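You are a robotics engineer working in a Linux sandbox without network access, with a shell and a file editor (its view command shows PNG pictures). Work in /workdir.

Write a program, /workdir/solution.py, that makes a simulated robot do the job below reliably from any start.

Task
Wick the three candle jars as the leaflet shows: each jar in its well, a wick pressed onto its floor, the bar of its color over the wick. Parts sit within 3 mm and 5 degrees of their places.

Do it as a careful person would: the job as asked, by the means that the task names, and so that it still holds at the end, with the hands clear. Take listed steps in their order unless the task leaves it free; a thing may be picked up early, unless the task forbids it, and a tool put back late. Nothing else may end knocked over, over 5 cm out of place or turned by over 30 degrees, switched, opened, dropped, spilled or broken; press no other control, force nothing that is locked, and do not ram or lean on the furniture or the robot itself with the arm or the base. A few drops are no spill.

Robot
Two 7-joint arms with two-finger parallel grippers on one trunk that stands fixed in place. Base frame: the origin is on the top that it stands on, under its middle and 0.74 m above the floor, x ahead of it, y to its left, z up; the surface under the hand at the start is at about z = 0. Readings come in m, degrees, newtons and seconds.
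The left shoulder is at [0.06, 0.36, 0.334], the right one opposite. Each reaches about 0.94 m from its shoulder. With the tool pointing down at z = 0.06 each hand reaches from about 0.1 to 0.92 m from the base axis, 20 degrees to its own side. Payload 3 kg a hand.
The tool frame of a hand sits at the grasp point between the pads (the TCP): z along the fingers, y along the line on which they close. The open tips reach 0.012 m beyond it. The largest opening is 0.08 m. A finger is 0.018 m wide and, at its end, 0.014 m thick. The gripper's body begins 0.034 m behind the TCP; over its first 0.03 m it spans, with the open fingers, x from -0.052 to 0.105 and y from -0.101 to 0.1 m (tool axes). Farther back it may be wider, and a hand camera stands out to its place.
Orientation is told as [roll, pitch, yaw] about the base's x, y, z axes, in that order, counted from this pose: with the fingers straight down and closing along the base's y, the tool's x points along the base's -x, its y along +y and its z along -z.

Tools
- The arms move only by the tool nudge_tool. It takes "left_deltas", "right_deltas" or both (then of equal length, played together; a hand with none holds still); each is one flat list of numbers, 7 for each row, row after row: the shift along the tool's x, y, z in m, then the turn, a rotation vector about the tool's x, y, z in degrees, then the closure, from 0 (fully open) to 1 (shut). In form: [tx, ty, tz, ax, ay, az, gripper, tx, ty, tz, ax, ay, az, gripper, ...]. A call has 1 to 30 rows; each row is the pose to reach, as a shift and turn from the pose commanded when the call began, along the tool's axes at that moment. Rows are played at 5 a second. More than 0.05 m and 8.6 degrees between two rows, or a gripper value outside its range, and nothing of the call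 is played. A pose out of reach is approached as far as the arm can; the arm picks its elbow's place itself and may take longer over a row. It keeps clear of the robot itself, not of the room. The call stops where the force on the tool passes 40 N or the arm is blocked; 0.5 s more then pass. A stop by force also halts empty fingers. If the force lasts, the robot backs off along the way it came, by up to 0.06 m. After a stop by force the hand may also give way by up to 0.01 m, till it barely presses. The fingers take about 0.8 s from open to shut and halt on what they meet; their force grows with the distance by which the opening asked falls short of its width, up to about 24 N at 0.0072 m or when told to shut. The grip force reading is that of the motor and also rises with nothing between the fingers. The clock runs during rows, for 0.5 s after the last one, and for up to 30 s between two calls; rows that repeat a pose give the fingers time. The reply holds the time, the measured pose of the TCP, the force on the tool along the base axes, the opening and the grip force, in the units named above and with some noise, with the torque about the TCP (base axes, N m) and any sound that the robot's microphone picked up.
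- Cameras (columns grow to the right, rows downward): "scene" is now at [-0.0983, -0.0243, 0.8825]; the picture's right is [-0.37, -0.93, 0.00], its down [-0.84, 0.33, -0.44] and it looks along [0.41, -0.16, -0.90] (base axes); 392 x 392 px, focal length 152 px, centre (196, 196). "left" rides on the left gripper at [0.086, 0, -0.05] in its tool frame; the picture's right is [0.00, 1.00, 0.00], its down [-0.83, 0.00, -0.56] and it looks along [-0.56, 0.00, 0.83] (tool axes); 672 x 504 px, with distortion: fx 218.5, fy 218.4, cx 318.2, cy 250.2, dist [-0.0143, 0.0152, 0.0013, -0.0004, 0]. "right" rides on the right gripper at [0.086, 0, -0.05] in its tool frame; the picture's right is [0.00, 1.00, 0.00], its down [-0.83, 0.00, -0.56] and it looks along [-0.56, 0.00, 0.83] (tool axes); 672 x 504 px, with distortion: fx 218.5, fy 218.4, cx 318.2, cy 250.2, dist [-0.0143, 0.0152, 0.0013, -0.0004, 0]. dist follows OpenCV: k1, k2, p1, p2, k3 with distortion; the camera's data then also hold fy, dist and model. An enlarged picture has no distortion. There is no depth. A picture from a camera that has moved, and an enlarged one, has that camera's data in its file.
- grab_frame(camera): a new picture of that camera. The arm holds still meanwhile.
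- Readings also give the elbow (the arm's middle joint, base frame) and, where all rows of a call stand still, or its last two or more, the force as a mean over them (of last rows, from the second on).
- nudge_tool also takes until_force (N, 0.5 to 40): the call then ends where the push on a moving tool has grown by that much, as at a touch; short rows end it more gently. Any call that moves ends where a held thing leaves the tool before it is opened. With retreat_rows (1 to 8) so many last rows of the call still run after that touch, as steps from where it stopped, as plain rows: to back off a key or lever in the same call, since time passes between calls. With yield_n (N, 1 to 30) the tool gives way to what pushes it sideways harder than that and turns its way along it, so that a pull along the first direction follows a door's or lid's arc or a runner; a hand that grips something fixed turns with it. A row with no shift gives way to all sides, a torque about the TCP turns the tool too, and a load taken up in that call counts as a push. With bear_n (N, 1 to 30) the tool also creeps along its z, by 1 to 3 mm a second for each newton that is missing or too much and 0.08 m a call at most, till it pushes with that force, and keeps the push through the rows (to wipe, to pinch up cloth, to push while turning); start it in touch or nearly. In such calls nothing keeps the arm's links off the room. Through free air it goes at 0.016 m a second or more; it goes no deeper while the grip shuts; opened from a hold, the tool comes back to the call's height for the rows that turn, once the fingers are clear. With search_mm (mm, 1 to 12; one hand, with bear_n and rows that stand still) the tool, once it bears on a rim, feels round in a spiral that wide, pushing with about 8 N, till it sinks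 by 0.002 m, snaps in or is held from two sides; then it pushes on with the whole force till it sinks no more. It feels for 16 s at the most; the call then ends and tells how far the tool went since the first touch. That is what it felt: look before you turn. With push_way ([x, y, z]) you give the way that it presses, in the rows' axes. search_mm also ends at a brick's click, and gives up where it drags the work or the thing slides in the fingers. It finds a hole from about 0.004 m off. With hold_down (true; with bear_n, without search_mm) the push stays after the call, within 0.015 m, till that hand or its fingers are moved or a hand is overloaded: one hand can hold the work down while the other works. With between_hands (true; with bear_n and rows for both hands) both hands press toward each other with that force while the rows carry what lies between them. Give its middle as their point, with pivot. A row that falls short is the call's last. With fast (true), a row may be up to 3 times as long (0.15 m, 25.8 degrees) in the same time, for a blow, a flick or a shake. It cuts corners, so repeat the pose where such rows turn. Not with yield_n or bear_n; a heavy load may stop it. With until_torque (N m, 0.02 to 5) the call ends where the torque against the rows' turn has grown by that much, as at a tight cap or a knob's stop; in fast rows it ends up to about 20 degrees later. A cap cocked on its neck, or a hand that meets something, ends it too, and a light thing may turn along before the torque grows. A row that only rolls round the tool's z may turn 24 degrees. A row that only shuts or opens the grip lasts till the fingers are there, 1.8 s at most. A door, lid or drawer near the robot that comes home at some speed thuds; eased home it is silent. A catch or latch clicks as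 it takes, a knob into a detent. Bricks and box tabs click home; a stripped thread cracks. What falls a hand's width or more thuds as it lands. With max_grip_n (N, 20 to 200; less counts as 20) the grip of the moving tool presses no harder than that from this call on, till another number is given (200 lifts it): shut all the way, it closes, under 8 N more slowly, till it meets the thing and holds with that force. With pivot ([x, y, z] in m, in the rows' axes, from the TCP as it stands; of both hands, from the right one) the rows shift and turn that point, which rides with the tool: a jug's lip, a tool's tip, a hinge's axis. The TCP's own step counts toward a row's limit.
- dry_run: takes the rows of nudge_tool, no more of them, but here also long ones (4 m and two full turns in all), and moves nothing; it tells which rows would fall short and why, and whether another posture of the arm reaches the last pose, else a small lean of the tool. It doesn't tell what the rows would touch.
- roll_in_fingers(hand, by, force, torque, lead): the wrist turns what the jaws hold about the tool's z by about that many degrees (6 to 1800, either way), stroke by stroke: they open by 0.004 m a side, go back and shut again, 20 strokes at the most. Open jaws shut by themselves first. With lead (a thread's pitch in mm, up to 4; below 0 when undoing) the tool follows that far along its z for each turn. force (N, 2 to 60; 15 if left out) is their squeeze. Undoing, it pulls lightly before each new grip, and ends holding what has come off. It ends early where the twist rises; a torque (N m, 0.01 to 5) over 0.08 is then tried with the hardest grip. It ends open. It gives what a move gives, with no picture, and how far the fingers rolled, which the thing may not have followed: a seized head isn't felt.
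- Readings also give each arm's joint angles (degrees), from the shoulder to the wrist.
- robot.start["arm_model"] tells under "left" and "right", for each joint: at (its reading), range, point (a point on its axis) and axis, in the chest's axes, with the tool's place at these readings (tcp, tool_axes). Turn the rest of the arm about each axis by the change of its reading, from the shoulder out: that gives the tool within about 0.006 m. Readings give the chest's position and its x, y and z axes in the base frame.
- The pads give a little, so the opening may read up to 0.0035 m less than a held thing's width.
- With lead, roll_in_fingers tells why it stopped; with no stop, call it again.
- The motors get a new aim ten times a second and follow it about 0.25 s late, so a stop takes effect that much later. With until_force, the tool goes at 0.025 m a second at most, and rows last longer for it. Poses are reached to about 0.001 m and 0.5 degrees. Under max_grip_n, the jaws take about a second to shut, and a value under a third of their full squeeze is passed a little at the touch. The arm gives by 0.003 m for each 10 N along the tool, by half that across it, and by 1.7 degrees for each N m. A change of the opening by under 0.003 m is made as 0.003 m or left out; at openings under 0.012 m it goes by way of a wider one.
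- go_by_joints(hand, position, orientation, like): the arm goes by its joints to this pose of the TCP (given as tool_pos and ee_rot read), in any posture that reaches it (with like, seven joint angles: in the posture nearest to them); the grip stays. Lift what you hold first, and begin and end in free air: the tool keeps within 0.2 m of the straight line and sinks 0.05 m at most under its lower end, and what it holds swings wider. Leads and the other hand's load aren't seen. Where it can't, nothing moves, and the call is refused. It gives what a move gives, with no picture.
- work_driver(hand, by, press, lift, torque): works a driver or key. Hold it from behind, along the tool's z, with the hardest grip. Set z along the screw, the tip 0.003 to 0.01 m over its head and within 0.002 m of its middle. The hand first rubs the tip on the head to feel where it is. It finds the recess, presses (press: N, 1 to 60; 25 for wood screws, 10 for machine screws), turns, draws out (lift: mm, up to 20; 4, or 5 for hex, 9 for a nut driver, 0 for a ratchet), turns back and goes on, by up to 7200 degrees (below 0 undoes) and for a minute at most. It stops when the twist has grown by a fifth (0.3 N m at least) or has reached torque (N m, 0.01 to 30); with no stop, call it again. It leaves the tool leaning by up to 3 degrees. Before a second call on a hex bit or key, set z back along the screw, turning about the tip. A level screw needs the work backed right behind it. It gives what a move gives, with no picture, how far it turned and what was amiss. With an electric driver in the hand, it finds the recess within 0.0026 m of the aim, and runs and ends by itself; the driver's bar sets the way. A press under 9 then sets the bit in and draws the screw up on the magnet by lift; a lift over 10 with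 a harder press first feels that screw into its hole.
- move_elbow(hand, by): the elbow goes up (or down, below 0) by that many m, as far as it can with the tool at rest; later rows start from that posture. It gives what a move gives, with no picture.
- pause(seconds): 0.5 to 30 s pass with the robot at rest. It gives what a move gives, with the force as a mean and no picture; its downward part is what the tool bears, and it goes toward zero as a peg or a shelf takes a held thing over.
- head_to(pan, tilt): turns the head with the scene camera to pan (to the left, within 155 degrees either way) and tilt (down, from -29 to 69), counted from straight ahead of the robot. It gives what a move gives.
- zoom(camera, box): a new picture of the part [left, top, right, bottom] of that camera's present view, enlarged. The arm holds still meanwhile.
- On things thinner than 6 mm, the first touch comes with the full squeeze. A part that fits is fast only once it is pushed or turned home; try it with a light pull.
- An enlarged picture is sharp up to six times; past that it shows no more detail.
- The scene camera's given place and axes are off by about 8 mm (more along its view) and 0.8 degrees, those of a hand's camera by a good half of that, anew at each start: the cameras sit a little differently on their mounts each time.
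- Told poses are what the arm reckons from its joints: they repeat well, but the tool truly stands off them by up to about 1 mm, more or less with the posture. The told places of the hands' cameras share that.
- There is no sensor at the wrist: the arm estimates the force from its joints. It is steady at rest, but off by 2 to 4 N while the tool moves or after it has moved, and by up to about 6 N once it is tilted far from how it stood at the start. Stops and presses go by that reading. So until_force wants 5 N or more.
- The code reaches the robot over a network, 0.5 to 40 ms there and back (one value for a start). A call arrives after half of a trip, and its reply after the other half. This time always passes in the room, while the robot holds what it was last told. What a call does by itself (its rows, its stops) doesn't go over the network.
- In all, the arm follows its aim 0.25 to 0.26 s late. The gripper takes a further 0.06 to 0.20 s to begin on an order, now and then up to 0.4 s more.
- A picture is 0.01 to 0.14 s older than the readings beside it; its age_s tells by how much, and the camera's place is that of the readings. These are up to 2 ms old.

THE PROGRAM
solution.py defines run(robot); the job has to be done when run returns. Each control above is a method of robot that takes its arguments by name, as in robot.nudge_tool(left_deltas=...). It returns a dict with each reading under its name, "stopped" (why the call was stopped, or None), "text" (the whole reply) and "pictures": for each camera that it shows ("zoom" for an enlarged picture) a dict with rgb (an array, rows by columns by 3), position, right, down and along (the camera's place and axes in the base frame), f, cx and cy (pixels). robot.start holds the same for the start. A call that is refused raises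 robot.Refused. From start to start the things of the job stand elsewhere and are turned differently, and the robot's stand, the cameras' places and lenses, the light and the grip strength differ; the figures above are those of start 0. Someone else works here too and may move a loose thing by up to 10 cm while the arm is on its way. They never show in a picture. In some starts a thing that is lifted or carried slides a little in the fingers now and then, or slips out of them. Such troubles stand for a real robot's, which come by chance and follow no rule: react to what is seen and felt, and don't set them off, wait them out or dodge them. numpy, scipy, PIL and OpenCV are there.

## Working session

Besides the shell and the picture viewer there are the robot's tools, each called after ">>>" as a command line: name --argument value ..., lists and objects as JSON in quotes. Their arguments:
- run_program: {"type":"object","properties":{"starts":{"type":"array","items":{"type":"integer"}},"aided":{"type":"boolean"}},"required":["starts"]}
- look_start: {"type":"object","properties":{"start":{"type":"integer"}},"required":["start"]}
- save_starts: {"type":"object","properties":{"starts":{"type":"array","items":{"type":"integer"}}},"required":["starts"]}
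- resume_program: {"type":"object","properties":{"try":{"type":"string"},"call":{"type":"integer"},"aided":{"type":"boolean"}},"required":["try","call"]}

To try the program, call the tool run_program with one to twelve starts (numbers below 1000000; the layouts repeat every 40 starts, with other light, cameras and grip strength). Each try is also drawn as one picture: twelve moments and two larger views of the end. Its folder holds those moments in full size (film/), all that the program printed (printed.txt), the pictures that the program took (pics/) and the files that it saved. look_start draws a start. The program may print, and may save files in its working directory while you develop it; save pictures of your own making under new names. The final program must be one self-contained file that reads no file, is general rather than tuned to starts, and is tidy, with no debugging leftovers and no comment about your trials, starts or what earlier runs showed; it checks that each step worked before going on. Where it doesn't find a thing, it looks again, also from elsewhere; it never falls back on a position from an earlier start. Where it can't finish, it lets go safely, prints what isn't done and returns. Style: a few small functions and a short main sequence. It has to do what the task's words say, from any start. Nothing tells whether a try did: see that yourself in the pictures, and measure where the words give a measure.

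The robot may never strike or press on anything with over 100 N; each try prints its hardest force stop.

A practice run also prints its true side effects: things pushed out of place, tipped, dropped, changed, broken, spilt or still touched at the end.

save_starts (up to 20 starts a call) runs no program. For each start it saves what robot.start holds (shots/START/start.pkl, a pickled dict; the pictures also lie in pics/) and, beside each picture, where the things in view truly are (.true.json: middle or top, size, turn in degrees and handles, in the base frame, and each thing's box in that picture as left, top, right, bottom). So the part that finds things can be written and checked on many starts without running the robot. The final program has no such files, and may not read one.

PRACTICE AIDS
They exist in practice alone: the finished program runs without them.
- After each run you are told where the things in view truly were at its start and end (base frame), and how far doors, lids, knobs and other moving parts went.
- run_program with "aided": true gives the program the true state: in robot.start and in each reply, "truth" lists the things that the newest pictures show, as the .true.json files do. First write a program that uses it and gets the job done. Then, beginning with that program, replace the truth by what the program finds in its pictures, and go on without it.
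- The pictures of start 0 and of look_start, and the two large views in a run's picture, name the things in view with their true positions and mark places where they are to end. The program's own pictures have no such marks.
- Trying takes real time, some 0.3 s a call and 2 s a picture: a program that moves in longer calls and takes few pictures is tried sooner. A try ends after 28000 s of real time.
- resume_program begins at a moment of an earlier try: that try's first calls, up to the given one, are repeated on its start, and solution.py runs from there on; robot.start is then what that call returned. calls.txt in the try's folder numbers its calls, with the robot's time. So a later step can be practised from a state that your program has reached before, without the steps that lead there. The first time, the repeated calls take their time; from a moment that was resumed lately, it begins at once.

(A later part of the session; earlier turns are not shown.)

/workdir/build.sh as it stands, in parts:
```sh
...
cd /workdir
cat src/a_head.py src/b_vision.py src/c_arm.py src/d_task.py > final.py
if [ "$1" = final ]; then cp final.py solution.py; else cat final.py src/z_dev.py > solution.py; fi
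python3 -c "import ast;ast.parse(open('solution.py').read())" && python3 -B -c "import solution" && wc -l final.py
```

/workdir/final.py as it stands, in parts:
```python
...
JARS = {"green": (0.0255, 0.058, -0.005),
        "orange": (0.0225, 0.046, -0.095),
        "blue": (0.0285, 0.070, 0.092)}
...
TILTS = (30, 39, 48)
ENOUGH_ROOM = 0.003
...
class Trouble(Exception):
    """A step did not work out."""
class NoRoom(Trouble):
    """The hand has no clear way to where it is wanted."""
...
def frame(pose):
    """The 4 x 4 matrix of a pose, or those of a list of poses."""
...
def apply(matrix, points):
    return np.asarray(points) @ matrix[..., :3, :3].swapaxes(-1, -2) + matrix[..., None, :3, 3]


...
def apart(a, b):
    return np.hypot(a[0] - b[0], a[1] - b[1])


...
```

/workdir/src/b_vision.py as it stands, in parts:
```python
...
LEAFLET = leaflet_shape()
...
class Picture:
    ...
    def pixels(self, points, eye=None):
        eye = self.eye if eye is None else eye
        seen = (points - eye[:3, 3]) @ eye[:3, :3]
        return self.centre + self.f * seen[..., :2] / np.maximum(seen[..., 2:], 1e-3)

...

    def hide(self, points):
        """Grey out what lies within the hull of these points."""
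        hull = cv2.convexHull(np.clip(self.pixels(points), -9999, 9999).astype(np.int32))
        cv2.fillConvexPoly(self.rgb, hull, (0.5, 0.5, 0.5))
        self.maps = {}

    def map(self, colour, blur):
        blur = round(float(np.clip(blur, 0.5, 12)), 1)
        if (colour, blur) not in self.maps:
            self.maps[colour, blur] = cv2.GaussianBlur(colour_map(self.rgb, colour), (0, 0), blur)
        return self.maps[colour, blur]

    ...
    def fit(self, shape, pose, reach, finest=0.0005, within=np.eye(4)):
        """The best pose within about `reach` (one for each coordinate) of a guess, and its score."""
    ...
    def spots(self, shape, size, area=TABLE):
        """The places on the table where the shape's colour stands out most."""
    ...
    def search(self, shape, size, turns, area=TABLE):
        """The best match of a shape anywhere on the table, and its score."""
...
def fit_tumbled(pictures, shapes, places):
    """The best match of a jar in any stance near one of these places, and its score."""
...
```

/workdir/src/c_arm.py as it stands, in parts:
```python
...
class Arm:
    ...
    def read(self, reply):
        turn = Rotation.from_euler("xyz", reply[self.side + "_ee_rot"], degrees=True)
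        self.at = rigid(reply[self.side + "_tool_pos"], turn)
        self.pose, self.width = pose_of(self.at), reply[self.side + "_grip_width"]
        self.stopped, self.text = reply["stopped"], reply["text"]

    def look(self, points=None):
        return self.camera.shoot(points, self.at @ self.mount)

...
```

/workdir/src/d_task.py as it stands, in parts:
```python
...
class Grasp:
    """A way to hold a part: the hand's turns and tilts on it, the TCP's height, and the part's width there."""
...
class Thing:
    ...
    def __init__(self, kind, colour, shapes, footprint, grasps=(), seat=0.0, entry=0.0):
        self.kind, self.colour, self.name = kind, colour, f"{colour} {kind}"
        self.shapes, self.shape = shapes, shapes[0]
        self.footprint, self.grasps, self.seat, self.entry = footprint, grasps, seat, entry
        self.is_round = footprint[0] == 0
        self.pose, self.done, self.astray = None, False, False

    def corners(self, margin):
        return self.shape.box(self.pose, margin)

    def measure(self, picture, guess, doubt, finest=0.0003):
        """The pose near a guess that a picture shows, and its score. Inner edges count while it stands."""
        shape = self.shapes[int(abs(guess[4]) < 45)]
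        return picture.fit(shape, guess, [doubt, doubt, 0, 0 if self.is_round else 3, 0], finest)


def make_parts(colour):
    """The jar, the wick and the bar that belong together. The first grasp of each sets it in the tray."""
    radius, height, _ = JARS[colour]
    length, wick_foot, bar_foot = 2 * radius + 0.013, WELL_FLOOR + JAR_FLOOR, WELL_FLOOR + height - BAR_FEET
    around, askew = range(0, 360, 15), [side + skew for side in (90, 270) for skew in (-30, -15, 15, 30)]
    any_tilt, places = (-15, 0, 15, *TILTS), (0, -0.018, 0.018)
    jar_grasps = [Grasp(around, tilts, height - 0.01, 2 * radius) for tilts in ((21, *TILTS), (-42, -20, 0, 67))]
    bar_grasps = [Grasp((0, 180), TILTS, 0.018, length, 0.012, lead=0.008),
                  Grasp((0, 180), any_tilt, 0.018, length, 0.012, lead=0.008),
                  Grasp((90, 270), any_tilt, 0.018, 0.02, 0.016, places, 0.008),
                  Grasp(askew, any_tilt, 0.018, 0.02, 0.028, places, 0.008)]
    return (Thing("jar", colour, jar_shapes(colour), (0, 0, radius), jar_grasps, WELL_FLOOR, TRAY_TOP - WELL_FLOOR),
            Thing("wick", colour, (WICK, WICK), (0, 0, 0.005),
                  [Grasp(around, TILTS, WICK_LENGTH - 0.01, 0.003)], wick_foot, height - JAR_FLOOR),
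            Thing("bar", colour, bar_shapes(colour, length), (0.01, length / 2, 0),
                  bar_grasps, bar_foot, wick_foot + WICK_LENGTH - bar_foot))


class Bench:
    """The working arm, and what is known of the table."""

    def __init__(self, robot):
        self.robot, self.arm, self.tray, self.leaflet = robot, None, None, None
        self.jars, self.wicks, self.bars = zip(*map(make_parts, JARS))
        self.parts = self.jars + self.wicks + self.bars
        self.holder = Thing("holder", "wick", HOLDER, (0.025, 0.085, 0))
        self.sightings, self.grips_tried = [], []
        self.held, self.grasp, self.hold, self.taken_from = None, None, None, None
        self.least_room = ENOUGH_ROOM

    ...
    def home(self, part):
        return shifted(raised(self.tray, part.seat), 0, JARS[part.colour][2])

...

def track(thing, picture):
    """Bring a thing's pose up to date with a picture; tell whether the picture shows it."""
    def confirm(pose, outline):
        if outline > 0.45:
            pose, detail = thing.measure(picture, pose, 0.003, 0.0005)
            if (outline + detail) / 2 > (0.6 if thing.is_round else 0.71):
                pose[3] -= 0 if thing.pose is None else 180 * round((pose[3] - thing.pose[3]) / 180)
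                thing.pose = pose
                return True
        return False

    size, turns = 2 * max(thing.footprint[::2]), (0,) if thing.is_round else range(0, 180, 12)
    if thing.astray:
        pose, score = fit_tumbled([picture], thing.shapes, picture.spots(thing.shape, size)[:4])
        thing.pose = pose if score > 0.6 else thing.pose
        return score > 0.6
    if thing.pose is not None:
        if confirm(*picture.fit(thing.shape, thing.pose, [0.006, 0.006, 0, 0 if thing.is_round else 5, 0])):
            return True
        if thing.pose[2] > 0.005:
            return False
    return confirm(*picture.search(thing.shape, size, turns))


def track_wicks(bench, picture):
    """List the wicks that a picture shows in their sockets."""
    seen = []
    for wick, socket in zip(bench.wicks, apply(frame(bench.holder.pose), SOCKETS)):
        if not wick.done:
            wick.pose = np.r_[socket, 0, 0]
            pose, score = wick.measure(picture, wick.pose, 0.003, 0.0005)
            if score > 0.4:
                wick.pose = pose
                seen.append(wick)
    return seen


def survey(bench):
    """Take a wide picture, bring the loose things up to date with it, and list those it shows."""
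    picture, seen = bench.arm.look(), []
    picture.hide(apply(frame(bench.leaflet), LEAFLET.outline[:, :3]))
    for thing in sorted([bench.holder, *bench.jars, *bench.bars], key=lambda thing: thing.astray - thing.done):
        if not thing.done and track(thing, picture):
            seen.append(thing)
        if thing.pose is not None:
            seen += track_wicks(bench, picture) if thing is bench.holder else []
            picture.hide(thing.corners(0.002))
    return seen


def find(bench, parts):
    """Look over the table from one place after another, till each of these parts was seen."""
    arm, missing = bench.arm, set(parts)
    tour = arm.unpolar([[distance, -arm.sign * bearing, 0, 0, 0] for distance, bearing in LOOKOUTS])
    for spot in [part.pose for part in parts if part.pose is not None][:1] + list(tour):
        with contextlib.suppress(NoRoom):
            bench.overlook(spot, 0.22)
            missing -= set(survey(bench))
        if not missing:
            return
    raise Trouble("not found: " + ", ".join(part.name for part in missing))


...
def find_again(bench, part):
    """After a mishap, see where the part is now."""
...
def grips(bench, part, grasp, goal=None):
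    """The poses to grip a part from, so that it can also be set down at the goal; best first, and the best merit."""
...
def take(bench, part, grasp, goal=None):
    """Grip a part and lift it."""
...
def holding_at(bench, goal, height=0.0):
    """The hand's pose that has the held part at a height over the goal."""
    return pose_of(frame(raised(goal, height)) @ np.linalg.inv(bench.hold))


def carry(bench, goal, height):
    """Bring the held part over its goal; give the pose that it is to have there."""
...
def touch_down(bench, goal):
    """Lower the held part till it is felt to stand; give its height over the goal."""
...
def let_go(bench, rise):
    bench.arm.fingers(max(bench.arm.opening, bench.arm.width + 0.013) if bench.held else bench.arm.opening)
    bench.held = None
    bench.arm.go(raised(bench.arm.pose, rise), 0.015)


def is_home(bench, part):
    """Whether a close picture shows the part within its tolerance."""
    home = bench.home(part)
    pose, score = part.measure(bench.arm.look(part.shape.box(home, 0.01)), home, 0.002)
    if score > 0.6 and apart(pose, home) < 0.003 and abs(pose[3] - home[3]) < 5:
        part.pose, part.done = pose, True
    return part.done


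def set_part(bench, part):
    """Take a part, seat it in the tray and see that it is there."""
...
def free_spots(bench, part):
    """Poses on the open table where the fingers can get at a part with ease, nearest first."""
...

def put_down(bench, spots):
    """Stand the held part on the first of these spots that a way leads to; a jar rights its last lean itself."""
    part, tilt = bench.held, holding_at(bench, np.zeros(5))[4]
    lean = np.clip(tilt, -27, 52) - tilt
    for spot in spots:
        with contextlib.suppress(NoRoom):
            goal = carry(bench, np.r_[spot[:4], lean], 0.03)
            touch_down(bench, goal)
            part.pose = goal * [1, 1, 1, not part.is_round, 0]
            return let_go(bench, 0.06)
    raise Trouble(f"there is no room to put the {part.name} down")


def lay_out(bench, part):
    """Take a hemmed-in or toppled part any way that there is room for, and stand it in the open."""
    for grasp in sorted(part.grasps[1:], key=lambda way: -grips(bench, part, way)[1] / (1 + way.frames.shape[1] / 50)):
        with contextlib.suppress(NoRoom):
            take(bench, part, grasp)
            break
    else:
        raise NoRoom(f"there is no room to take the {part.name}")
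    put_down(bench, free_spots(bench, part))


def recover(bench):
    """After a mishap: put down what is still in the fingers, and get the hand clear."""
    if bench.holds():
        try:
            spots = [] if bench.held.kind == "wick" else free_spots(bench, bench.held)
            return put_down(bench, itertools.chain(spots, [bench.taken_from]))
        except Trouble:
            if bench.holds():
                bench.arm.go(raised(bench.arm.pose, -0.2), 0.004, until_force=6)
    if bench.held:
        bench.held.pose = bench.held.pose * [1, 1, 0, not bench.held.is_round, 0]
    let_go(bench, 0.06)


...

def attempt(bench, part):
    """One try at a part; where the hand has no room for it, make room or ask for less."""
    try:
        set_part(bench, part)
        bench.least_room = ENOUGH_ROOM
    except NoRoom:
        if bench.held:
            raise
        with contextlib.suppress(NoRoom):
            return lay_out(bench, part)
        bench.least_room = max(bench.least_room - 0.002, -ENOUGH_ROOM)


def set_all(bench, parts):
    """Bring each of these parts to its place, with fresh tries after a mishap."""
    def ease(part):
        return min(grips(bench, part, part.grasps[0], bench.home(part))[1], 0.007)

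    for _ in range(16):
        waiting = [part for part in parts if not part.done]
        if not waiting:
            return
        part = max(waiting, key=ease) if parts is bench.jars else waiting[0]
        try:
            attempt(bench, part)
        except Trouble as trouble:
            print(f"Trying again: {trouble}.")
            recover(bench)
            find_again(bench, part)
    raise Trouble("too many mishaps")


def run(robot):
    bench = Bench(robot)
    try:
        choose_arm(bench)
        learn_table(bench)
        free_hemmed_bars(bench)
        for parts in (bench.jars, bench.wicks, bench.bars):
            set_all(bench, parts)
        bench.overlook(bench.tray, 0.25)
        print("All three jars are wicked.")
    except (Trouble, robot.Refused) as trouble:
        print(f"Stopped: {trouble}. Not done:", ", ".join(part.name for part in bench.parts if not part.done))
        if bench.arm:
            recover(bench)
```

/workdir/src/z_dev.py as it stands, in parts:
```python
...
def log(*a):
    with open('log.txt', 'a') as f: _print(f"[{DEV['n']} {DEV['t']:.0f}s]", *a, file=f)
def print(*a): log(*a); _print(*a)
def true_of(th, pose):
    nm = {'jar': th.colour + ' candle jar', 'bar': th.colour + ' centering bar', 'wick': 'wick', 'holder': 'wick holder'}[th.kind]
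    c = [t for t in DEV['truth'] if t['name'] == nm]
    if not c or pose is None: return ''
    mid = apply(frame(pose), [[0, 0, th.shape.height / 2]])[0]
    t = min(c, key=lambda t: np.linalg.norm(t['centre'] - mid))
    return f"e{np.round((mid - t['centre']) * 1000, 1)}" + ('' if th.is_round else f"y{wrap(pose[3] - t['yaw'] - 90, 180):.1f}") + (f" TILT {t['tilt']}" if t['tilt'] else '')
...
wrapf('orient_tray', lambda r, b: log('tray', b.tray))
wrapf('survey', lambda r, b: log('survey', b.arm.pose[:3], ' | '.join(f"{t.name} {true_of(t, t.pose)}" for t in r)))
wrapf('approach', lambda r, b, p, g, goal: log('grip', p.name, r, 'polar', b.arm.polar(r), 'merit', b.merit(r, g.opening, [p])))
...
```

```bash
cd /workdir && cp -r src src_v016 && python3 - <<'E'
import re
def sub(f,a,b):
    s=open(f).read(); assert s.count(a)==1,(f,a,s.count(a)); open(f,'w').write(s.replace(a,b))
V='src/b_vision.py'; D='src/d_task.py'
sub(V,'''    def hide(self, points):
        """Grey out what lies within the hull of these points."""
        hull = cv2.convexHull(np.clip(self.pixels(points), -9999, 9999).astype(np.int32))
        cv2.fillConvexPoly(self.rgb, hull, (0.5, 0.5, 0.5))
        self.maps = {}
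''','''    def without(self, points):
        """The picture with all greyed out that lies within the hull of these points."""
        rest, hull = copy.copy(self), cv2.convexHull(np.clip(self.pixels(points), -9999, 9999).astype(np.int32))
        rest.rgb, rest.maps = cv2.fillConvexPoly(self.rgb.copy(), hull, (0.5, 0.5, 0.5)), {}
        return rest
''')
s=open(D).read()
a=s.index('def track(thing, picture):'); b=s.index('def track_wicks')
s=s[:a]+s[b:]
a=s.index('def survey(bench):'); b=s.index('def find(bench')
s=s[:a]+'''def survey(bench):
    """Take a wide picture, bring the loose things up to date with it, and list those it shows."""
    picture, things = bench.arm.look(), [bench.holder, *bench.jars, *bench.bars]
    seen = [thing for thing in things if thing.done or thing.stays(picture)]
    rest = picture.without(apply(frame(bench.leaflet), LEAFLET.outline[:, :3]))
    for thing in sorted(things, key=lambda thing: thing.astray - (thing in seen)):
        if thing not in seen and thing.turns_up(rest):
            seen.append(thing)
        if thing.pose is not None:
            rest = rest.without(thing.corners(0.002))
    return seen + ([] if bench.holder.pose is None else track_wicks(bench, picture))


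'''+s[b:]
open(D,'w').write(s)
sub(D,'''        self.pose, self.done, self.astray = None, False, False
''','''        self.pose, self.done, self.astray, self.tries = None, False, False, 0
''')
sub(D,'''0 if self.is_round else 3, 0], finest)

''','''0 if self.is_round else 3, 0], finest)

    def confirm(self, picture, guess, outline, needed):
        """Take a rough match as the thing's pose if its finer edges agree."""
        if outline > 0.35:
            pose, detail = self.measure(picture, guess, 0.003, 0.0005)
            if (outline + detail) / 2 > needed:
                pose[3] -= 0 if self.pose is None else 180 * round((pose[3] - self.pose[3]) / 180)
                self.pose = pose
                return True
        return False

    def stays(self, picture):
        """Whether a picture shows the thing about where it was."""
        if self.pose is None or self.astray:
            return False
        match = picture.fit(self.shape, self.pose, [0.006, 0.006, 0, 0 if self.is_round else 5, 0])
        return self.confirm(picture, *match, 0.52 if self.is_round else 0.71)

    def turns_up(self, picture):
        """Whether a picture shows the thing anywhere on the table."""
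        size, turns = 2 * max(self.footprint[::2]), (0,) if self.is_round else range(0, 180, 12)
        if self.astray:
            pose, score = fit_tumbled([picture], self.shapes, picture.spots(self.shape, size)[:4])
            self.pose = pose if score > 0.6 else self.pose
            return score > 0.6
        standing = self.pose is None or self.pose[2] < 0.005
        return standing and self.confirm(picture, *picture.search(self.shape, size, turns), 0.6 if self.is_round else 0.71)

''')
sub(D,'''    jar_grasps = [Grasp(around, tilts, height - 0.01, 2 * radius) for tilts in ((21, *TILTS), (-42, -20, 0, 67))]
''','''    jar_grasps = [*(Grasp(around, tilts, height - 0.01, 2 * radius)
                    for tilts in ((21, *TILTS), (-42, -20, 0, 67), (-52, 77), (-75, -60, 90))),
                  Grasp(around, (105, 120, 135), 0.01, 2 * radius)]
''')
sub(D,'''        self.jars, self.wicks, self.bars = zip(*map(make_parts, JARS))
''','''        self.jars, self.wicks, bars = zip(*map(make_parts, JARS))
        self.bars = tuple(sorted(bars, key=lambda bar: bar.seat))
''')
sub(D,'''    if score > 0.6 and apart(pose, home) < 0.003 and abs(pose[3] - home[3]) < 5:''','''    if score > (0.55 if part.kind == "wick" else 0.75) and apart(pose, home) < 0.003 and abs(pose[3] - home[3]) < 5:''')
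s=open(D).read()
a=s.index('def put_down('); b=s.index('def recover(')
s=s[:a]+'''def put_down(bench, spots):
    """Put the held part on the first of these spots that a way leads to.

    A jar rights its last lean itself; where the hand cannot turn it so far, it is left lying.
    """
    part, tilt = bench.held, holding_at(bench, np.zeros(5))[4]
    lean = np.clip(tilt, -27, 52) - tilt
    lying = abs(lean) > 28
    stance = [0, 0, part.footprint[2], 0, 90 * np.sign(lean)] if lying else [0, 0, 0, 0, lean]
    for spot in spots:
        with contextlib.suppress(NoRoom):
            goal = carry(bench, spot * [1, 1, 0, 1, 0] + stance, 0.03)
            touch_down(bench, goal)
            part.pose = goal * [1, 1, 1, 1, lying]
            return let_go(bench, 0.06)
    raise Trouble(f"there is no room to put the {part.name} down")


def lay_out(bench, part):
    """Take a hemmed-in or toppled part any way that there is room for, and put it in the open."""
    for grasp in sorted(part.grasps[1:], key=lambda grasp: -min(grips(bench, part, grasp)[1], 0.006)):
        with contextlib.suppress(NoRoom):
            take(bench, part, grasp)
            break
    else:
        raise NoRoom(f"there is no room to take the {part.name}")
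    put_down(bench, free_spots(bench, part))


'''+s[b:]
a=s.index('def attempt('); b=s.index('def run(')
s=s[:a]+'''def attempt(bench, part):
    """One try at a part; where the hand has no room for it, make room or ask for less."""
    try:
        set_part(bench, part)
        bench.least_room = ENOUGH_ROOM
    except NoRoom:
        with contextlib.suppress(NoRoom):
            if not bench.held and (part.tries % 2 or grips(bench, part, part.grasps[0])[1] < 0.011):
                return lay_out(bench, part)
        bench.least_room = max(bench.least_room - 0.002, -ENOUGH_ROOM)
        if bench.held:
            raise


def set_all(bench, parts):
    """Bring each of these parts to its place, with fresh tries after a mishap; jars that have room go first."""
    def promise(part):
        room = grips(bench, part, part.grasps[0], bench.home(part))[1] if part.kind == "jar" else 0
        return np.clip(room, 0, 0.007) - 0.003 * (part.tries // 3)

    while not all(part.done for part in parts):
        part = max((part for part in parts if not part.done), key=promise)
        if part.tries > 11:
            raise Trouble(f"too many mishaps with the {part.name}")
        try:
            attempt(bench, part)
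        except Trouble as trouble:
            print(f"Trying again: {trouble}.")
            recover(bench)
            find_again(bench, part)
        part.tries += 1


'''+s[b:]
open(D,'w').write(s)
sub('src/z_dev.py',"log('survey', b.arm.pose[:3], ' | '.join(f\"{t.name} {true_of(t, t.pose)}\" for t in r))","log('survey', b.arm.pose[:3], ' | '.join(f\"{t.name} {true_of(t, t.pose)}\" for t in r if not t.done))")
E
./build.sh; cat t17.py | head -40
```

```text
1122 final.py
from rl import *
import sys
def logtext(r): 
    f=glob.glob(r+'/log.txt') or glob.glob(r+'/printed.txt'); return open(f[0]).read()
def surveys(r):
    txt=logtext(r); seen=[]
    for m in re.finditer(r'\[(\d+) \d+s\] survey \[([^\]]*)\]',txt):
        q=np.array(m[2].split(),float)
        if all(np.linalg.norm(q-s)>.01 for s in seen): seen.append(q); yield int(m[1])
def tname(t): return {'jar': t.colour + ' candle jar', 'bar': t.colour + ' centering bar', 'wick': 'wick', 'holder': 'wick holder'}[t.kind]
if __name__=='__main__':
  rows=[]
  for r in sorted(glob.glob('runs/014*'))[int(sys.argv[1])::2]:
    I=runpics(r[5:]); txt=logtext(r); leaf=np.array(re.findall(r'leaflet \[([^\]]*)\] res',txt)[-1].split(),float)
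    for n in list(surveys(r))[:9]:
        i=I[n]; b=Bench(None); things=[b.holder,*b.jars,*b.bars]; p=pic(i)
        p.hide(apply(frame(leaf), LEAFLET.outline[:, :3]))
        for t in things:
            c=truth(i,tname(t))
            if c: t.pose=np.r_[c[0]['centre'][:2],round(c[0]['centre'][2]-t.shape.height/2,2),c[0]['yaw']+90,0]
        for t in things:
            if t.pose is None or t.pose[2]>.005: continue
            q,s=p.fit(t.shape,t.pose,t.reach(.006,5)); q2,s2=p.fit(t.detail,q,t.reach(.003,3))
            px=p.pixels(t.corners(0)); 
            rows.append(('T',r[9:],n,t.name,s,s2,apart(q,t.pose),apart(q2,t.pose),np.linalg.norm(p.eye[:3,3]-t.pose[:3]),px.min(0),px.max(0)))
        for t in things:
            p=pic(i); p.hide(apply(frame(leaf), LEAFLET.outline[:, :3]))
            if t.pose is not None: p.hide(t.corners(.006))
            size = 2 * max(t.footprint[0], t.footprint[2])
            q,s=p.search(t.shape,size,(0,) if t.is_round else range(0,180,12))
            if q is not None and s>.3:
                q2,s2=p.fit(t.detail,q,t.reach(.003,3)); near=min([u for u in things if u.pose is not None],key=lambda u:apart(u.pose,q),default=None)
                rows.append(('F',r[9:],n,t.name,s,s2,q,near and near.name,near and apart(near.pose,q)))
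  pickle.dump(rows,open(f'rec{sys.argv[1]}.pkl','wb'))
```

>>> run_program --starts '[13,20,23,36,12,45]' --aided true

```text
start 13: the program ran to its end; ended at 318 s after 250 calls; force stops 0; side effects: none; picture: runs/017_start13/film.png
truly, at the start (base frame, m): orange candle jar middle [0.503, 0.439, 0.023], turned 32.0 degrees; orange centering bar middle [0.288, -0.164, 0.008], turned -28.0 degrees; green candle jar middle [0.444, 0.386, 0.029], turned 24.0 degrees; green centering bar middle [0.322, 0.123, 0.008], turned 24.0 degrees; blue candle jar middle [0.498, 0.291, 0.035], turned -45.0 degrees; blue centering bar middle [0.104, 0.021, 0.008], turned 99.0 degrees; leaflet middle [0.525, 0.034, 0.133], turned -142.0 degrees; wick holder middle [0.194, -0.02, 0.007], turned -141.0 degrees
truly, at the end (base frame, m): orange candle jar middle [0.345, 0.327, 0.033], turned 17.0 degrees; orange centering bar middle [0.344, 0.327, 0.057], turned 45.0 degrees; green candle jar middle [0.281, 0.264, 0.039], turned -65.0 degrees; green centering bar middle [0.28, 0.264, 0.069], turned 45.0 degrees; blue candle jar middle [0.212, 0.194, 0.045], turned -90.0 degrees; blue centering bar middle [0.212, 0.194, 0.081], turned 45.0 degrees; wick middle [0.281, 0.264, 0.063], turned -126.0 degrees; wick middle [0.345, 0.327, 0.063], turned -81.0 degrees; wick middle [0.212, 0.194, 0.063], turned -111.0 degrees; leaflet middle [0.525, 0.034, 0.133], turned -142.0 degrees; wick holder middle [0.194, -0.02, 0.007], turned -141.0 degrees
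All three jars are wicked.

start 20: the program ran to its end; ended at 351 s after 283 calls; force stops 0; side effects: none; picture: runs/017_start20/film.png
truly, at the start (base frame, m): orange candle jar middle [0.24, -0.064, 0.023], turned 56.0 degrees; orange centering bar middle [0.655, -0.284, 0.008], turned -133.0 degrees; green candle jar middle [0.399, -0.15, 0.029], turned 2.0 degrees; green centering bar middle [0.205, -0.331, 0.008], turned 167.0 degrees; blue candle jar middle [0.174, 0.12, 0.035], turned 131.0 degrees; blue centering bar middle [0.436, -0.494, 0.008], turned -145.0 degrees; wick middle [0.467, -0.225, 0.052], turned -63.0 degrees; wick middle [0.492, -0.275, 0.052], turned -63.0 degrees; wick middle [0.517, -0.324, 0.052], turned -63.0 degrees; leaflet middle [0.484, 0.015, 0.133], turned -47.0 degrees; wick holder middle [0.492, -0.275, 0.007], turned -63.0 degrees
truly, at the end (base frame, m): orange candle jar middle [0.167, -0.151, 0.033], turned 56.0 degrees; orange centering bar middle [0.168, -0.151, 0.057], turned -45.0 degrees; green candle jar middle [0.232, -0.215, 0.039], turned -13.0 degrees; green centering bar middle [0.231, -0.214, 0.069], turned -45.0 degrees; blue candle jar middle [0.301, -0.283, 0.045], turned 72.0 degrees; blue centering bar middle [0.3, -0.283, 0.081], turned -45.0 degrees; wick middle [0.301, -0.283, 0.063], turned -64.0 degrees; wick middle [0.167, -0.151, 0.063], turned -18.0 degrees; wick middle [0.232, -0.215, 0.063], turned -17.0 degrees; leaflet middle [0.484, 0.015, 0.133], turned -47.0 degrees; wick holder middle [0.492, -0.275, 0.007], turned -63.0 degrees
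Trying again: the arm was held up on its way (stopped in row 7 (right hand): the held thing left the tool; the commanded pose is now the measured one).
All three jars are wicked.

start 23: the program ran to its end; ended at 313 s after 250 calls; force stops 0; side effects: none; picture: runs/017_start23/film.png
truly, at the start (base frame, m): orange candle jar middle [0.326, 0.444, 0.023], turned -34.0 degrees; orange centering bar middle [0.086, 0.154, 0.008], turned -121.0 degrees; green candle jar middle [0.498, 0.39, 0.029], turned -138.0 degrees; green centering bar middle [0.242, -0.15, 0.008], turned 34.0 degrees; blue candle jar middle [0.476, 0.243, 0.035], turned 138.0 degrees; blue centering bar middle [0.378, 0.106, 0.008], turned 54.0 degrees; leaflet middle [0.616, 0.102, 0.133], turned -126.0 degrees
truly, at the end (base frame, m): orange candle jar middle [0.345, 0.327, 0.033], turned -94.0 degrees; orange centering bar middle [0.344, 0.327, 0.057], turned 45.0 degrees; green candle jar middle [0.281, 0.263, 0.039], turned -167.0 degrees; green centering bar middle [0.281, 0.264, 0.069], turned 45.0 degrees; blue candle jar middle [0.212, 0.195, 0.045], turned 93.0 degrees; blue centering bar middle [0.213, 0.195, 0.081], turned 45.0 degrees; wick middle [0.281, 0.264, 0.063], turned -140.0 degrees; wick middle [0.345, 0.327, 0.063], turned -110.0 degrees; wick middle [0.212, 0.195, 0.063], turned 174.0 degrees; leaflet middle [0.616, 0.102, 0.133], turned -126.0 degrees; wick holder middle [0.205, 0.081, 0.007], turned -170.0 degrees
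All three jars are wicked.

start 36: the program ran to its end; ended at 629 s after 525 calls; force stops 0; side effects: none; picture: runs/017_start36/film.png
truly, at the start (base frame, m): orange candle jar middle [0.178, -0.133, 0.023], turned -154.0 degrees; orange centering bar middle [0.734, -0.229, 0.008], turned 60.0 degrees; green candle jar middle [0.118, -0.045, 0.029], turned 63.0 degrees; green centering bar middle [0.411, -0.232, 0.008], turned 76.0 degrees; blue candle jar middle [0.346, -0.117, 0.035], turned -175.0 degrees; blue centering bar middle [0.661, -0.444, 0.008], turned -156.0 degrees; wick middle [0.435, -0.497, 0.052], turned -30.0 degrees; wick middle [0.483, -0.524, 0.052], turned -30.0 degrees; wick middle [0.53, -0.551, 0.052], turned -30.0 degrees; leaflet middle [0.547, -0.056, 0.133], turned -44.0 degrees; wick holder middle [0.483, -0.524, 0.007], turned -30.0 degrees
truly, at the end (base frame, m): orange candle jar middle [0.239, -0.221, 0.033], turned 161.0 degrees; orange centering bar middle [0.239, -0.221, 0.057], turned 136.0 degrees; green candle jar middle [0.303, -0.285, 0.039], turned 79.0 degrees; green centering bar middle [0.303, -0.285, 0.069], turned 135.0 degrees; blue candle jar middle [0.371, -0.354, 0.045], turned 141.0 degrees; blue centering bar middle [0.387, -0.337, 0.081], turned 135.0 degrees; wick middle [0.371, -0.354, 0.063], turned -15.0 degrees; wick middle [0.239, -0.221, 0.063], turned 31.0 degrees; wick middle [0.303, -0.285, 0.063], turned 1.0 degrees
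Trying again: the arm was held up on its way (stopped in row 3 (right hand): the held thing left the tool; the commanded pose is now the measured one).
Trying again: the blue bar does not go home.
Trying again: the blue bar does not go home.
Trying again: the blue bar does not go home.
Trying again: the blue bar does not go home.
Trying again: the blue bar does not go home.
Trying again: the blue bar does not go home.
Stopped: not found: blue bar. Not done: blue bar

start 12: the program ran to its end; ended at 353 s after 279 calls; force stops 0; side effects: none; picture: runs/017_start12/film.png
truly, at the start (base frame, m): orange candle jar middle [0.513, 0.329, 0.023], turned -156.0 degrees; orange centering bar middle [0.312, 0.064, 0.008], turned 29.0 degrees; green candle jar middle [0.415, 0.253, 0.029], turned -46.0 degrees; green centering bar middle [0.047, 0.174, 0.008], turned 147.0 degrees; blue candle jar middle [0.403, 0.443, 0.035], turned -74.0 degrees; blue centering bar middle [0.373, 0.179, 0.008], turned -26.0 degrees; leaflet middle [0.598, 0.102, 0.133], turned -147.0 degrees
truly, at the end (base frame, m): orange candle jar middle [0.344, 0.327, 0.033], turned -141.0 degrees; orange centering bar middle [0.345, 0.327, 0.057], turned 45.0 degrees; green candle jar middle [0.28, 0.264, 0.039], turned -62.0 degrees; green centering bar middle [0.28, 0.264, 0.069], turned -123.0 degrees; blue candle jar middle [0.212, 0.195, 0.045], turned -149.0 degrees; blue centering bar middle [0.212, 0.195, 0.081], turned 45.0 degrees; wick middle [0.344, 0.327, 0.063], turned -85.0 degrees; wick middle [0.212, 0.195, 0.063], turned -116.0 degrees; leaflet middle [0.598, 0.102, 0.133], turned -147.0 degrees; wick holder middle [0.181, -0.005, 0.007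], turned -145.0 degrees
All three jars are wicked.

start 45: the program ran to its end; ended at 310 s after 253 calls; force stops 0; side effects: none; picture: runs/017_start45/film.png
truly, at the start (base frame, m): orange candle jar middle [0.293, -0.169, 0.023], turned -9.0 degrees; orange centering bar middle [0.367, -0.452, 0.008], turned -86.0 degrees; green candle jar middle [0.16, 0.022, 0.029], turned -85.0 degrees; green centering bar middle [0.574, -0.366, 0.008], turned 19.0 degrees; blue candle jar middle [0.393, -0.244, 0.035], turned 109.0 degrees; blue centering bar middle [0.512, -0.29, 0.008], turned -76.0 degrees; wick middle [0.433, -0.338, 0.052], turned -45.0 degrees; wick middle [0.472, -0.377, 0.052], turned -45.0 degrees; wick middle [0.511, -0.416, 0.052], turned -45.0 degrees; leaflet middle [0.465, 0.024, 0.133], turned -36.0 degrees; wick holder middle [0.472, -0.377, 0.007], turned -45.0 degrees
truly, at the end (base frame, m): orange candle jar middle [0.168, -0.15, 0.033], turned 6.0 degrees; orange centering bar middle [0.168, -0.15, 0.057], turned -45.0 degrees; green candle jar middle [0.231, -0.214, 0.039], turned -100.0 degrees; green centering bar middle [0.232, -0.214, 0.069], turned -45.0 degrees; blue candle jar middle [0.301, -0.283, 0.045], turned 78.0 degrees; blue centering bar middle [0.3, -0.283, 0.081], turned -45.0 degrees; wick middle [0.301, -0.283, 0.063], turned -30.0 degrees; wick middle [0.168, -0.15, 0.063], turned 15.0 degrees; wick middle [0.231, -0.214, 0.063], turned 0.0 degrees; leaflet middle [0.465, 0.024, 0.133], turned -36.0 degrees; wick holder middle [0.472, -0.377, 0.007], turned -45.0 degrees
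Trying again: the arm was held up on its way (stopped in row 5 (right hand): the held thing left the tool; the commanded pose is now the measured one).
All three jars are wicked.
```

```bash
cd /workdir && grep -n "green bar" runs/017_start12/log.txt | grep -v survey | cut -c1-200; tail -22 runs/017_start12/log.txt | cut -c1-220; echo ======; grep -v "survey\|dry" runs/017_start36/log.txt | cut -c1-200 | awk '/HOME green bar/{f=1} f' | head -40
```

```text
73:[209 259s] grip green bar [  0.0511   0.1713   0.018  -32.6406  30.    ] polar [  0.1889 -92.7144   0.018   60.0737  30.    ] merit 0.007815748384029162
74:[215 267s] taken green bar [ 0.047   0.1739  0.0298 57.6505  0.2598] score 0.97 e[ 0.  -0.1 29.3]y0.7 w 0.0194 hold [ 0.0055  0.     -0.0184 90.     -0.    ]
78:[221 278s] attempt open green bar 0.003
80:[224 282s] grip green bar [  0.2075  -0.0968   0.018  -72.1875  30.    ] polar [  0.48   -72.0997   0.018   -0.0878  30.    ] merit 0.013999998921471857
81:[230 290s] taken green bar [  0.2059  -0.0925   0.0292 107.7495  -0.1   ] score 0.96 e[-0.1  0.5 28.7]y-0.3 w 0.0637 hold [  0.0053   0.      -0.0182 180.      29.6   ]
86:[242 306s] HOME green bar off mm [-0.6  0.1  0.   0.1] score 0.93 e[ 0.2 -0.6 -0.5]y0.0
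[233 295s] hold slide [-0.0007  0.0001 -0.002   0.      4.    ] score 0.91 e[ 0.5 -0.4 -0.8]y-0.1 TILT 4 at [  0.2846   0.2607   0.1432 -45.1009  29.7002]
[236 297s] hold slide [-0.0002  0.      0.0005  0.      0.    ] score 0.85 e[-0.4 -0.6 -0.2]y-0.1 at [  0.2842   0.259    0.134  -45.0899  33.4002]
[239 304s]   nudge {'until_force': 6} [0.2841, 0.2598, 0.0802] [-0.2, 33.5, -45.2] w 0.0637 F [0.2, 0.5, 1.3] [] the force on the tool changed by as much
[239 304s] seated, off mm [-0.3 -0.1 -0.5]
[242 306s] HOME green bar off mm [-0.6  0.1  0.   0.1] score 0.93 e[ 0.2 -0.6 -0.5]y0.0
[245 309s] survey [0.3612 0.1845 0.0781] blue bar e[ 0.1 -0.7 -0.5]y0.4
[245 309s] grip blue bar [  0.3605   0.1844   0.018  -25.5781  30.    ] polar [  0.3481 -30.3067   0.018    4.7285  30.    ] merit 0.013996870439269851
[251 316s] taken blue bar [ 0.3721  0.1793  0.0302 64.4006  0.1734] score 0.99 e[-0.9  0.3 29.7]y0.4 w 0.0194 hold [ 0.0207  0.     -0.0083 90.     -0.    ]
[254 321s]   nudge {'until_force': 7} [0.3455, 0.1817, 0.0498] [2.3, 29.5, 60.3] w 0.0194 F [-0.1, -2.3, 4.9] [] the force on the tool changed by as much
[256 324s] put down
[256 324s] made room [  0.3501   0.1925   0.     150.       0.    ]
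[256 324s] attempt open blue bar 0.003
[259 328s] survey [0.3536 0.1904 0.0775] blue bar e[ 0.1 -0.4 -0.5]y0.1
[259 328s] grip blue bar [  0.3525   0.1905   0.018  -30.8594  30.    ] polar [  0.3381 -30.0838   0.018   -0.7756  30.    ] merit 0.013999915787707554
[265 336s] taken blue bar [  0.3486   0.1924   0.0304 149.0003   0.1   ] score 0.99 e[-0.4 -0.6 29.9]y0.0 w 0.0698 hold [   0.0058    0.       -0.0172 -180.       30.2002]
[268 339s] hold slide [-0.0002  0.0004 -0.0005  0.      0.5   ] score 0.94 e[ 0.5 -0.6 -0.5]y0.2 at [  0.2154   0.1922   0.1433 -44.7982  30.3006]
[271 342s] hold slide [-0.0002 -0.0004  0.      0.      0.    ] score 0.93 e[ 0.6 -0.2 -0.5]y-0.3 at [  0.2141   0.1924   0.1323 -45.2979  30.7002]
[274 348s]   nudge {'until_force': 6} [0.2143, 0.1923, 0.0907] [-0.1, 30.8, -44.9] w 0.0698 F [1.1, -0.4, 1.9] [] the force on the tool changed by as much
[274 348s] seated, off mm [-0.4 -0.  -0.6]
[277 350s] HOME blue bar off mm [-0.4  0.   0.   0.4] score 0.96 e[-0.3 -0.2 -0.5]y0.3
[279 353s] All three jars are wicked.
[279 353s] end real 608 s, cpu 59 s
======
[224 282s] HOME green bar off mm [-0.1  0.   0.   0.1] score 0.95 e[-0.8  0.8 -0.5]y0.3
[227 287s] grip blue bar [  0.664   -0.4463   0.018  -65.4531  30.    ] polar [  0.6101  -8.1342   0.018  -57.3189  30.    ] merit 0.013554666776883741
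[233 294s] taken blue bar [  0.6614  -0.4422   0.0306 114.85     0.    ] score 0.95 e[ 0.4  1.8 30.1]y0.8 w 0.0697 hold [   0.0053    0.       -0.0176 -180.       30.    ]
[236 300s]   nudge {} [0.4996, -0.3782, 0.1482] [0.3, 29.8, -1.7] w 0.0 F [-2.6, 0.5, 1.9] [] the held thing left the tool; the comman
[236 300s] Trying again: the arm was held up on its way (stopped in row 3 (right hand): the held thing left the tool; the commanded pose is now the measured one).
[252 322s] grip blue bar [  0.793   -0.4344   0.018  170.8438  30.    ] polar [  0.7367  -5.7981   0.018  176.6418  30.    ] merit 0.010670542319556218
[258 330s] taken blue bar [  0.7992  -0.4357   0.0305 170.      -0.3002] score 0.84 e[ 4.2 -0.7 30. ]y0.0 TILT 180 w 0.0697 hold [  0.0055   0.      -0.0174  -0.     -30.3002]
[262 339s] hold slide [ 0.0001  0.0004  0.      0.     -1.    ] score 0.75 e[-4.3 -2.9  0.1]y0.1 TILT 180 at [ 0.3739 -0.3494  0.1424 45.0994 30.2002]
[265 341s] hold slide [-0.0005  0.0004  0.0005  0.     -1.    ] score 0.74 e[-4.5 -2.6  0.9]y0.2 TILT 179 at [ 0.3754 -0.3497  0.1316 45.1517 31.1   ]
[268 345s]   nudge {'until_force': 7} [0.3753, -0.3496, 0.1266] [0.1, 32.2, 45.2] w 0.0697 F [-2.1, 0.0, 0.5] [] the force on the tool changed by as much
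[270 346s] hold slide [ 0.0007 -0.0004  0.      0.     -1.    ] score 0.73 e[-4.1 -2.2  0.2]y0.1 TILT 178 at [ 0.3743 -0.3494  0.1398 45.1467 32.2   ]
[273 348s] hold slide [ 0.0002  0.      0.      0.     -0.5   ] score 0.74 e[-3.3 -2.8  0.3]y0.5 TILT 177 at [ 0.3742 -0.3499  0.1308 45.4893 33.6002]
[275 351s]   nudge {'until_force': 7} [0.3751, -0.3496, 0.1264] [0.2, 33.6, 45.6] w 0.0697 F [-2.3, 0.8, 2.0] [] the force on the tool changed by as much
[277 352s] hold slide [-0.      0.0004 -0.0005  0.     -0.5   ] score 0.74 e[-3.7 -2.1  0.6]y-0.1 TILT 176 at [ 0.3742 -0.3493  0.1406 44.9441 34.    ]
[280 354s] hold slide [-0.     -0.0004  0.      0.     -0.5   ] score 0.73 e[-3.4 -2.4 -0.1]y-0.0 TILT 176 at [ 0.3744 -0.3492  0.1309 44.9568 34.6   ]
[282 357s]   nudge {'until_force': 7} [0.3752, -0.3488, 0.1264] [0.1, 35.1, 45.4] w 0.0697 F [-2.9, -0.2, 1.9] [] the force on the tool changed by as much
[283 358s] Trying again: the blue bar does not go home.
[287 365s]   nudge {'until_force': 6} [0.4168, -0.2443, 0.0184] [0.2, 34.9, 18.4] w 0.0697 F [-2.5, -0.4, 0.6] [] the force on the tool changed by as much
[289 367s] put down
[295 372s] grip blue bar [ 0.4185 -0.2428  0.018  18.4531 30.    ] polar [ 0.3772 18.103   0.018   0.3501 30.    ] merit 0.013999982841337686
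[302 380s] taken blue bar [ 0.4119 -0.2448  0.0305 19.3    -0.    ] score 0.79 e[-5.1  0.2 30. ]y0.3 TILT 180 w 0.0697 hold [  0.0052   0.      -0.0174  -0.     -30.0002]
[305 384s] hold slide [-0.0001  0.0005 -0.0004  0.     -5.5   ] score 0.75 e[-4.2 -2.2 -0.6]y0.5 TILT 180 at [ 0.3748 -0.35    0.143  45.4988 30.2006]
[308 386s] hold slide [0.0002 0.0004 0.0005 0.     0.    ] score 0.73 e[-4.2 -2.4  0.9]y0.4 TILT 174 at [ 0.3765 -0.3489  0.1315 45.3839 35.5002]
[312 391s]   nudge {'until_force': 7} [0.3759, -0.3496, 0.1263] [0.2, 35.5, 45.5] w 0.0697 F [-2.1, 0.4, 0.0] [] the force on the tool changed by as much
[314 392s] hold slide [-0.     -0.0004 -0.0005  0.      0.    ] score 0.75 e[-3.8 -2.1  0.1]y-0.0 TILT 175 at [ 0.3757 -0.3484  0.1402 44.9839 35.5002]
[317 394s] hold slide [0.0002 0.     0.0005 0.     0.    ] score 0.72 e[-3.6 -2.5 -0.1]y0.5 TILT 175 at [ 0.3757 -0.3489  0.1315 45.4841 35.4002]
[319 397s]   nudge {'until_force': 7} [0.3753, -0.3486, 0.1264] [0.3, 35.4, 45.6] w 0.0697 F [-0.8, 0.2, 2.0] [] the force on the tool changed by as much
[321 398s] hold slide [-0.0004  0.0004  0.      0.      0.    ] score 0.74 e[-3.9 -2.5  0.5]y-0.1 TILT 175 at [ 0.375  -0.349   0.1401 44.9262 35.4004]
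[324 400s] hold slide [ 0.0002 -0.0004  0.      0.      0.    ] score 0.73 e[-3.2 -2.9  0.3]y0.4 TILT 175 at [ 0.3762 -0.3492  0.1309 45.3841 35.4002]
[326 403s]   nudge {'until_force': 7} [0.3758, -0.3484, 0.1262] [0.2, 35.5, 45.5] w 0.0697 F [-2.8, -0.2, 1.5] [] the force on the tool changed by as much
[327 404s] Trying again: the blue bar does not go home.
[331 410s]   nudge {'until_force': 6} [0.4172, -0.2443, 0.0186] [0.1, 35.5, 18.0] w 0.0697 F [-2.3, 1.2, 1.5] [] the force on the tool changed by as much
[333 413s] put down
[339 418s] grip blue bar [ 0.4188 -0.243   0.018  16.875  30.    ] polar [ 0.3774 18.0595  0.018  -1.1845 30.    ] merit 0.013999803571867557
[345 425s] taken blue bar [ 0.4115 -0.2452  0.0296 18.1     0.1   ] score 0.79 e[-5.5 -0.2 29.1]y0.1 TILT 180 w 0.0697 hold [  0.0054   0.      -0.0179  -0.     -29.9002]
[348 428s] hold slide [ 0.0006  0.0001  0.0001  0.     -5.    ] score 0.75 e[-3.3 -2.2  0.1]y0.3 TILT 180 at [ 0.3738 -0.3503  0.1428 45.3006 29.8002]
[351 431s] hold slide [-0.      0.0008  0.      0.      0.    ] score 0.73 e[-3.3 -2.4  0.6]y0.1 TILT 175 at [ 0.375  -0.3494  0.1319 45.1429 34.8   ]
[353 434s]   nudge {'until_force': 7} [0.3756, -0.3492, 0.1267] [0.1, 34.8, 45.2] w 0.0697 F [-2.2, -1.4, 1.1] [] the force on the tool changed by as much
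[355 434s] hold slide [-0.0002  0.      0.      0.      0.    ] score 0.75 e[-4.1 -2.   0.6]y0.1 TILT 175 at [ 0.3754 -0.3499  0.1409 45.0859 34.8002]
[358 437s] hold slide [ 0.0003 -0.0004  0.      0.     -1.    ] score 0.73 e[-3.6 -2.5  0.3]y0.6 TILT 175 at [ 0.3754 -0.3492  0.1315 45.6428 34.9   ]
```

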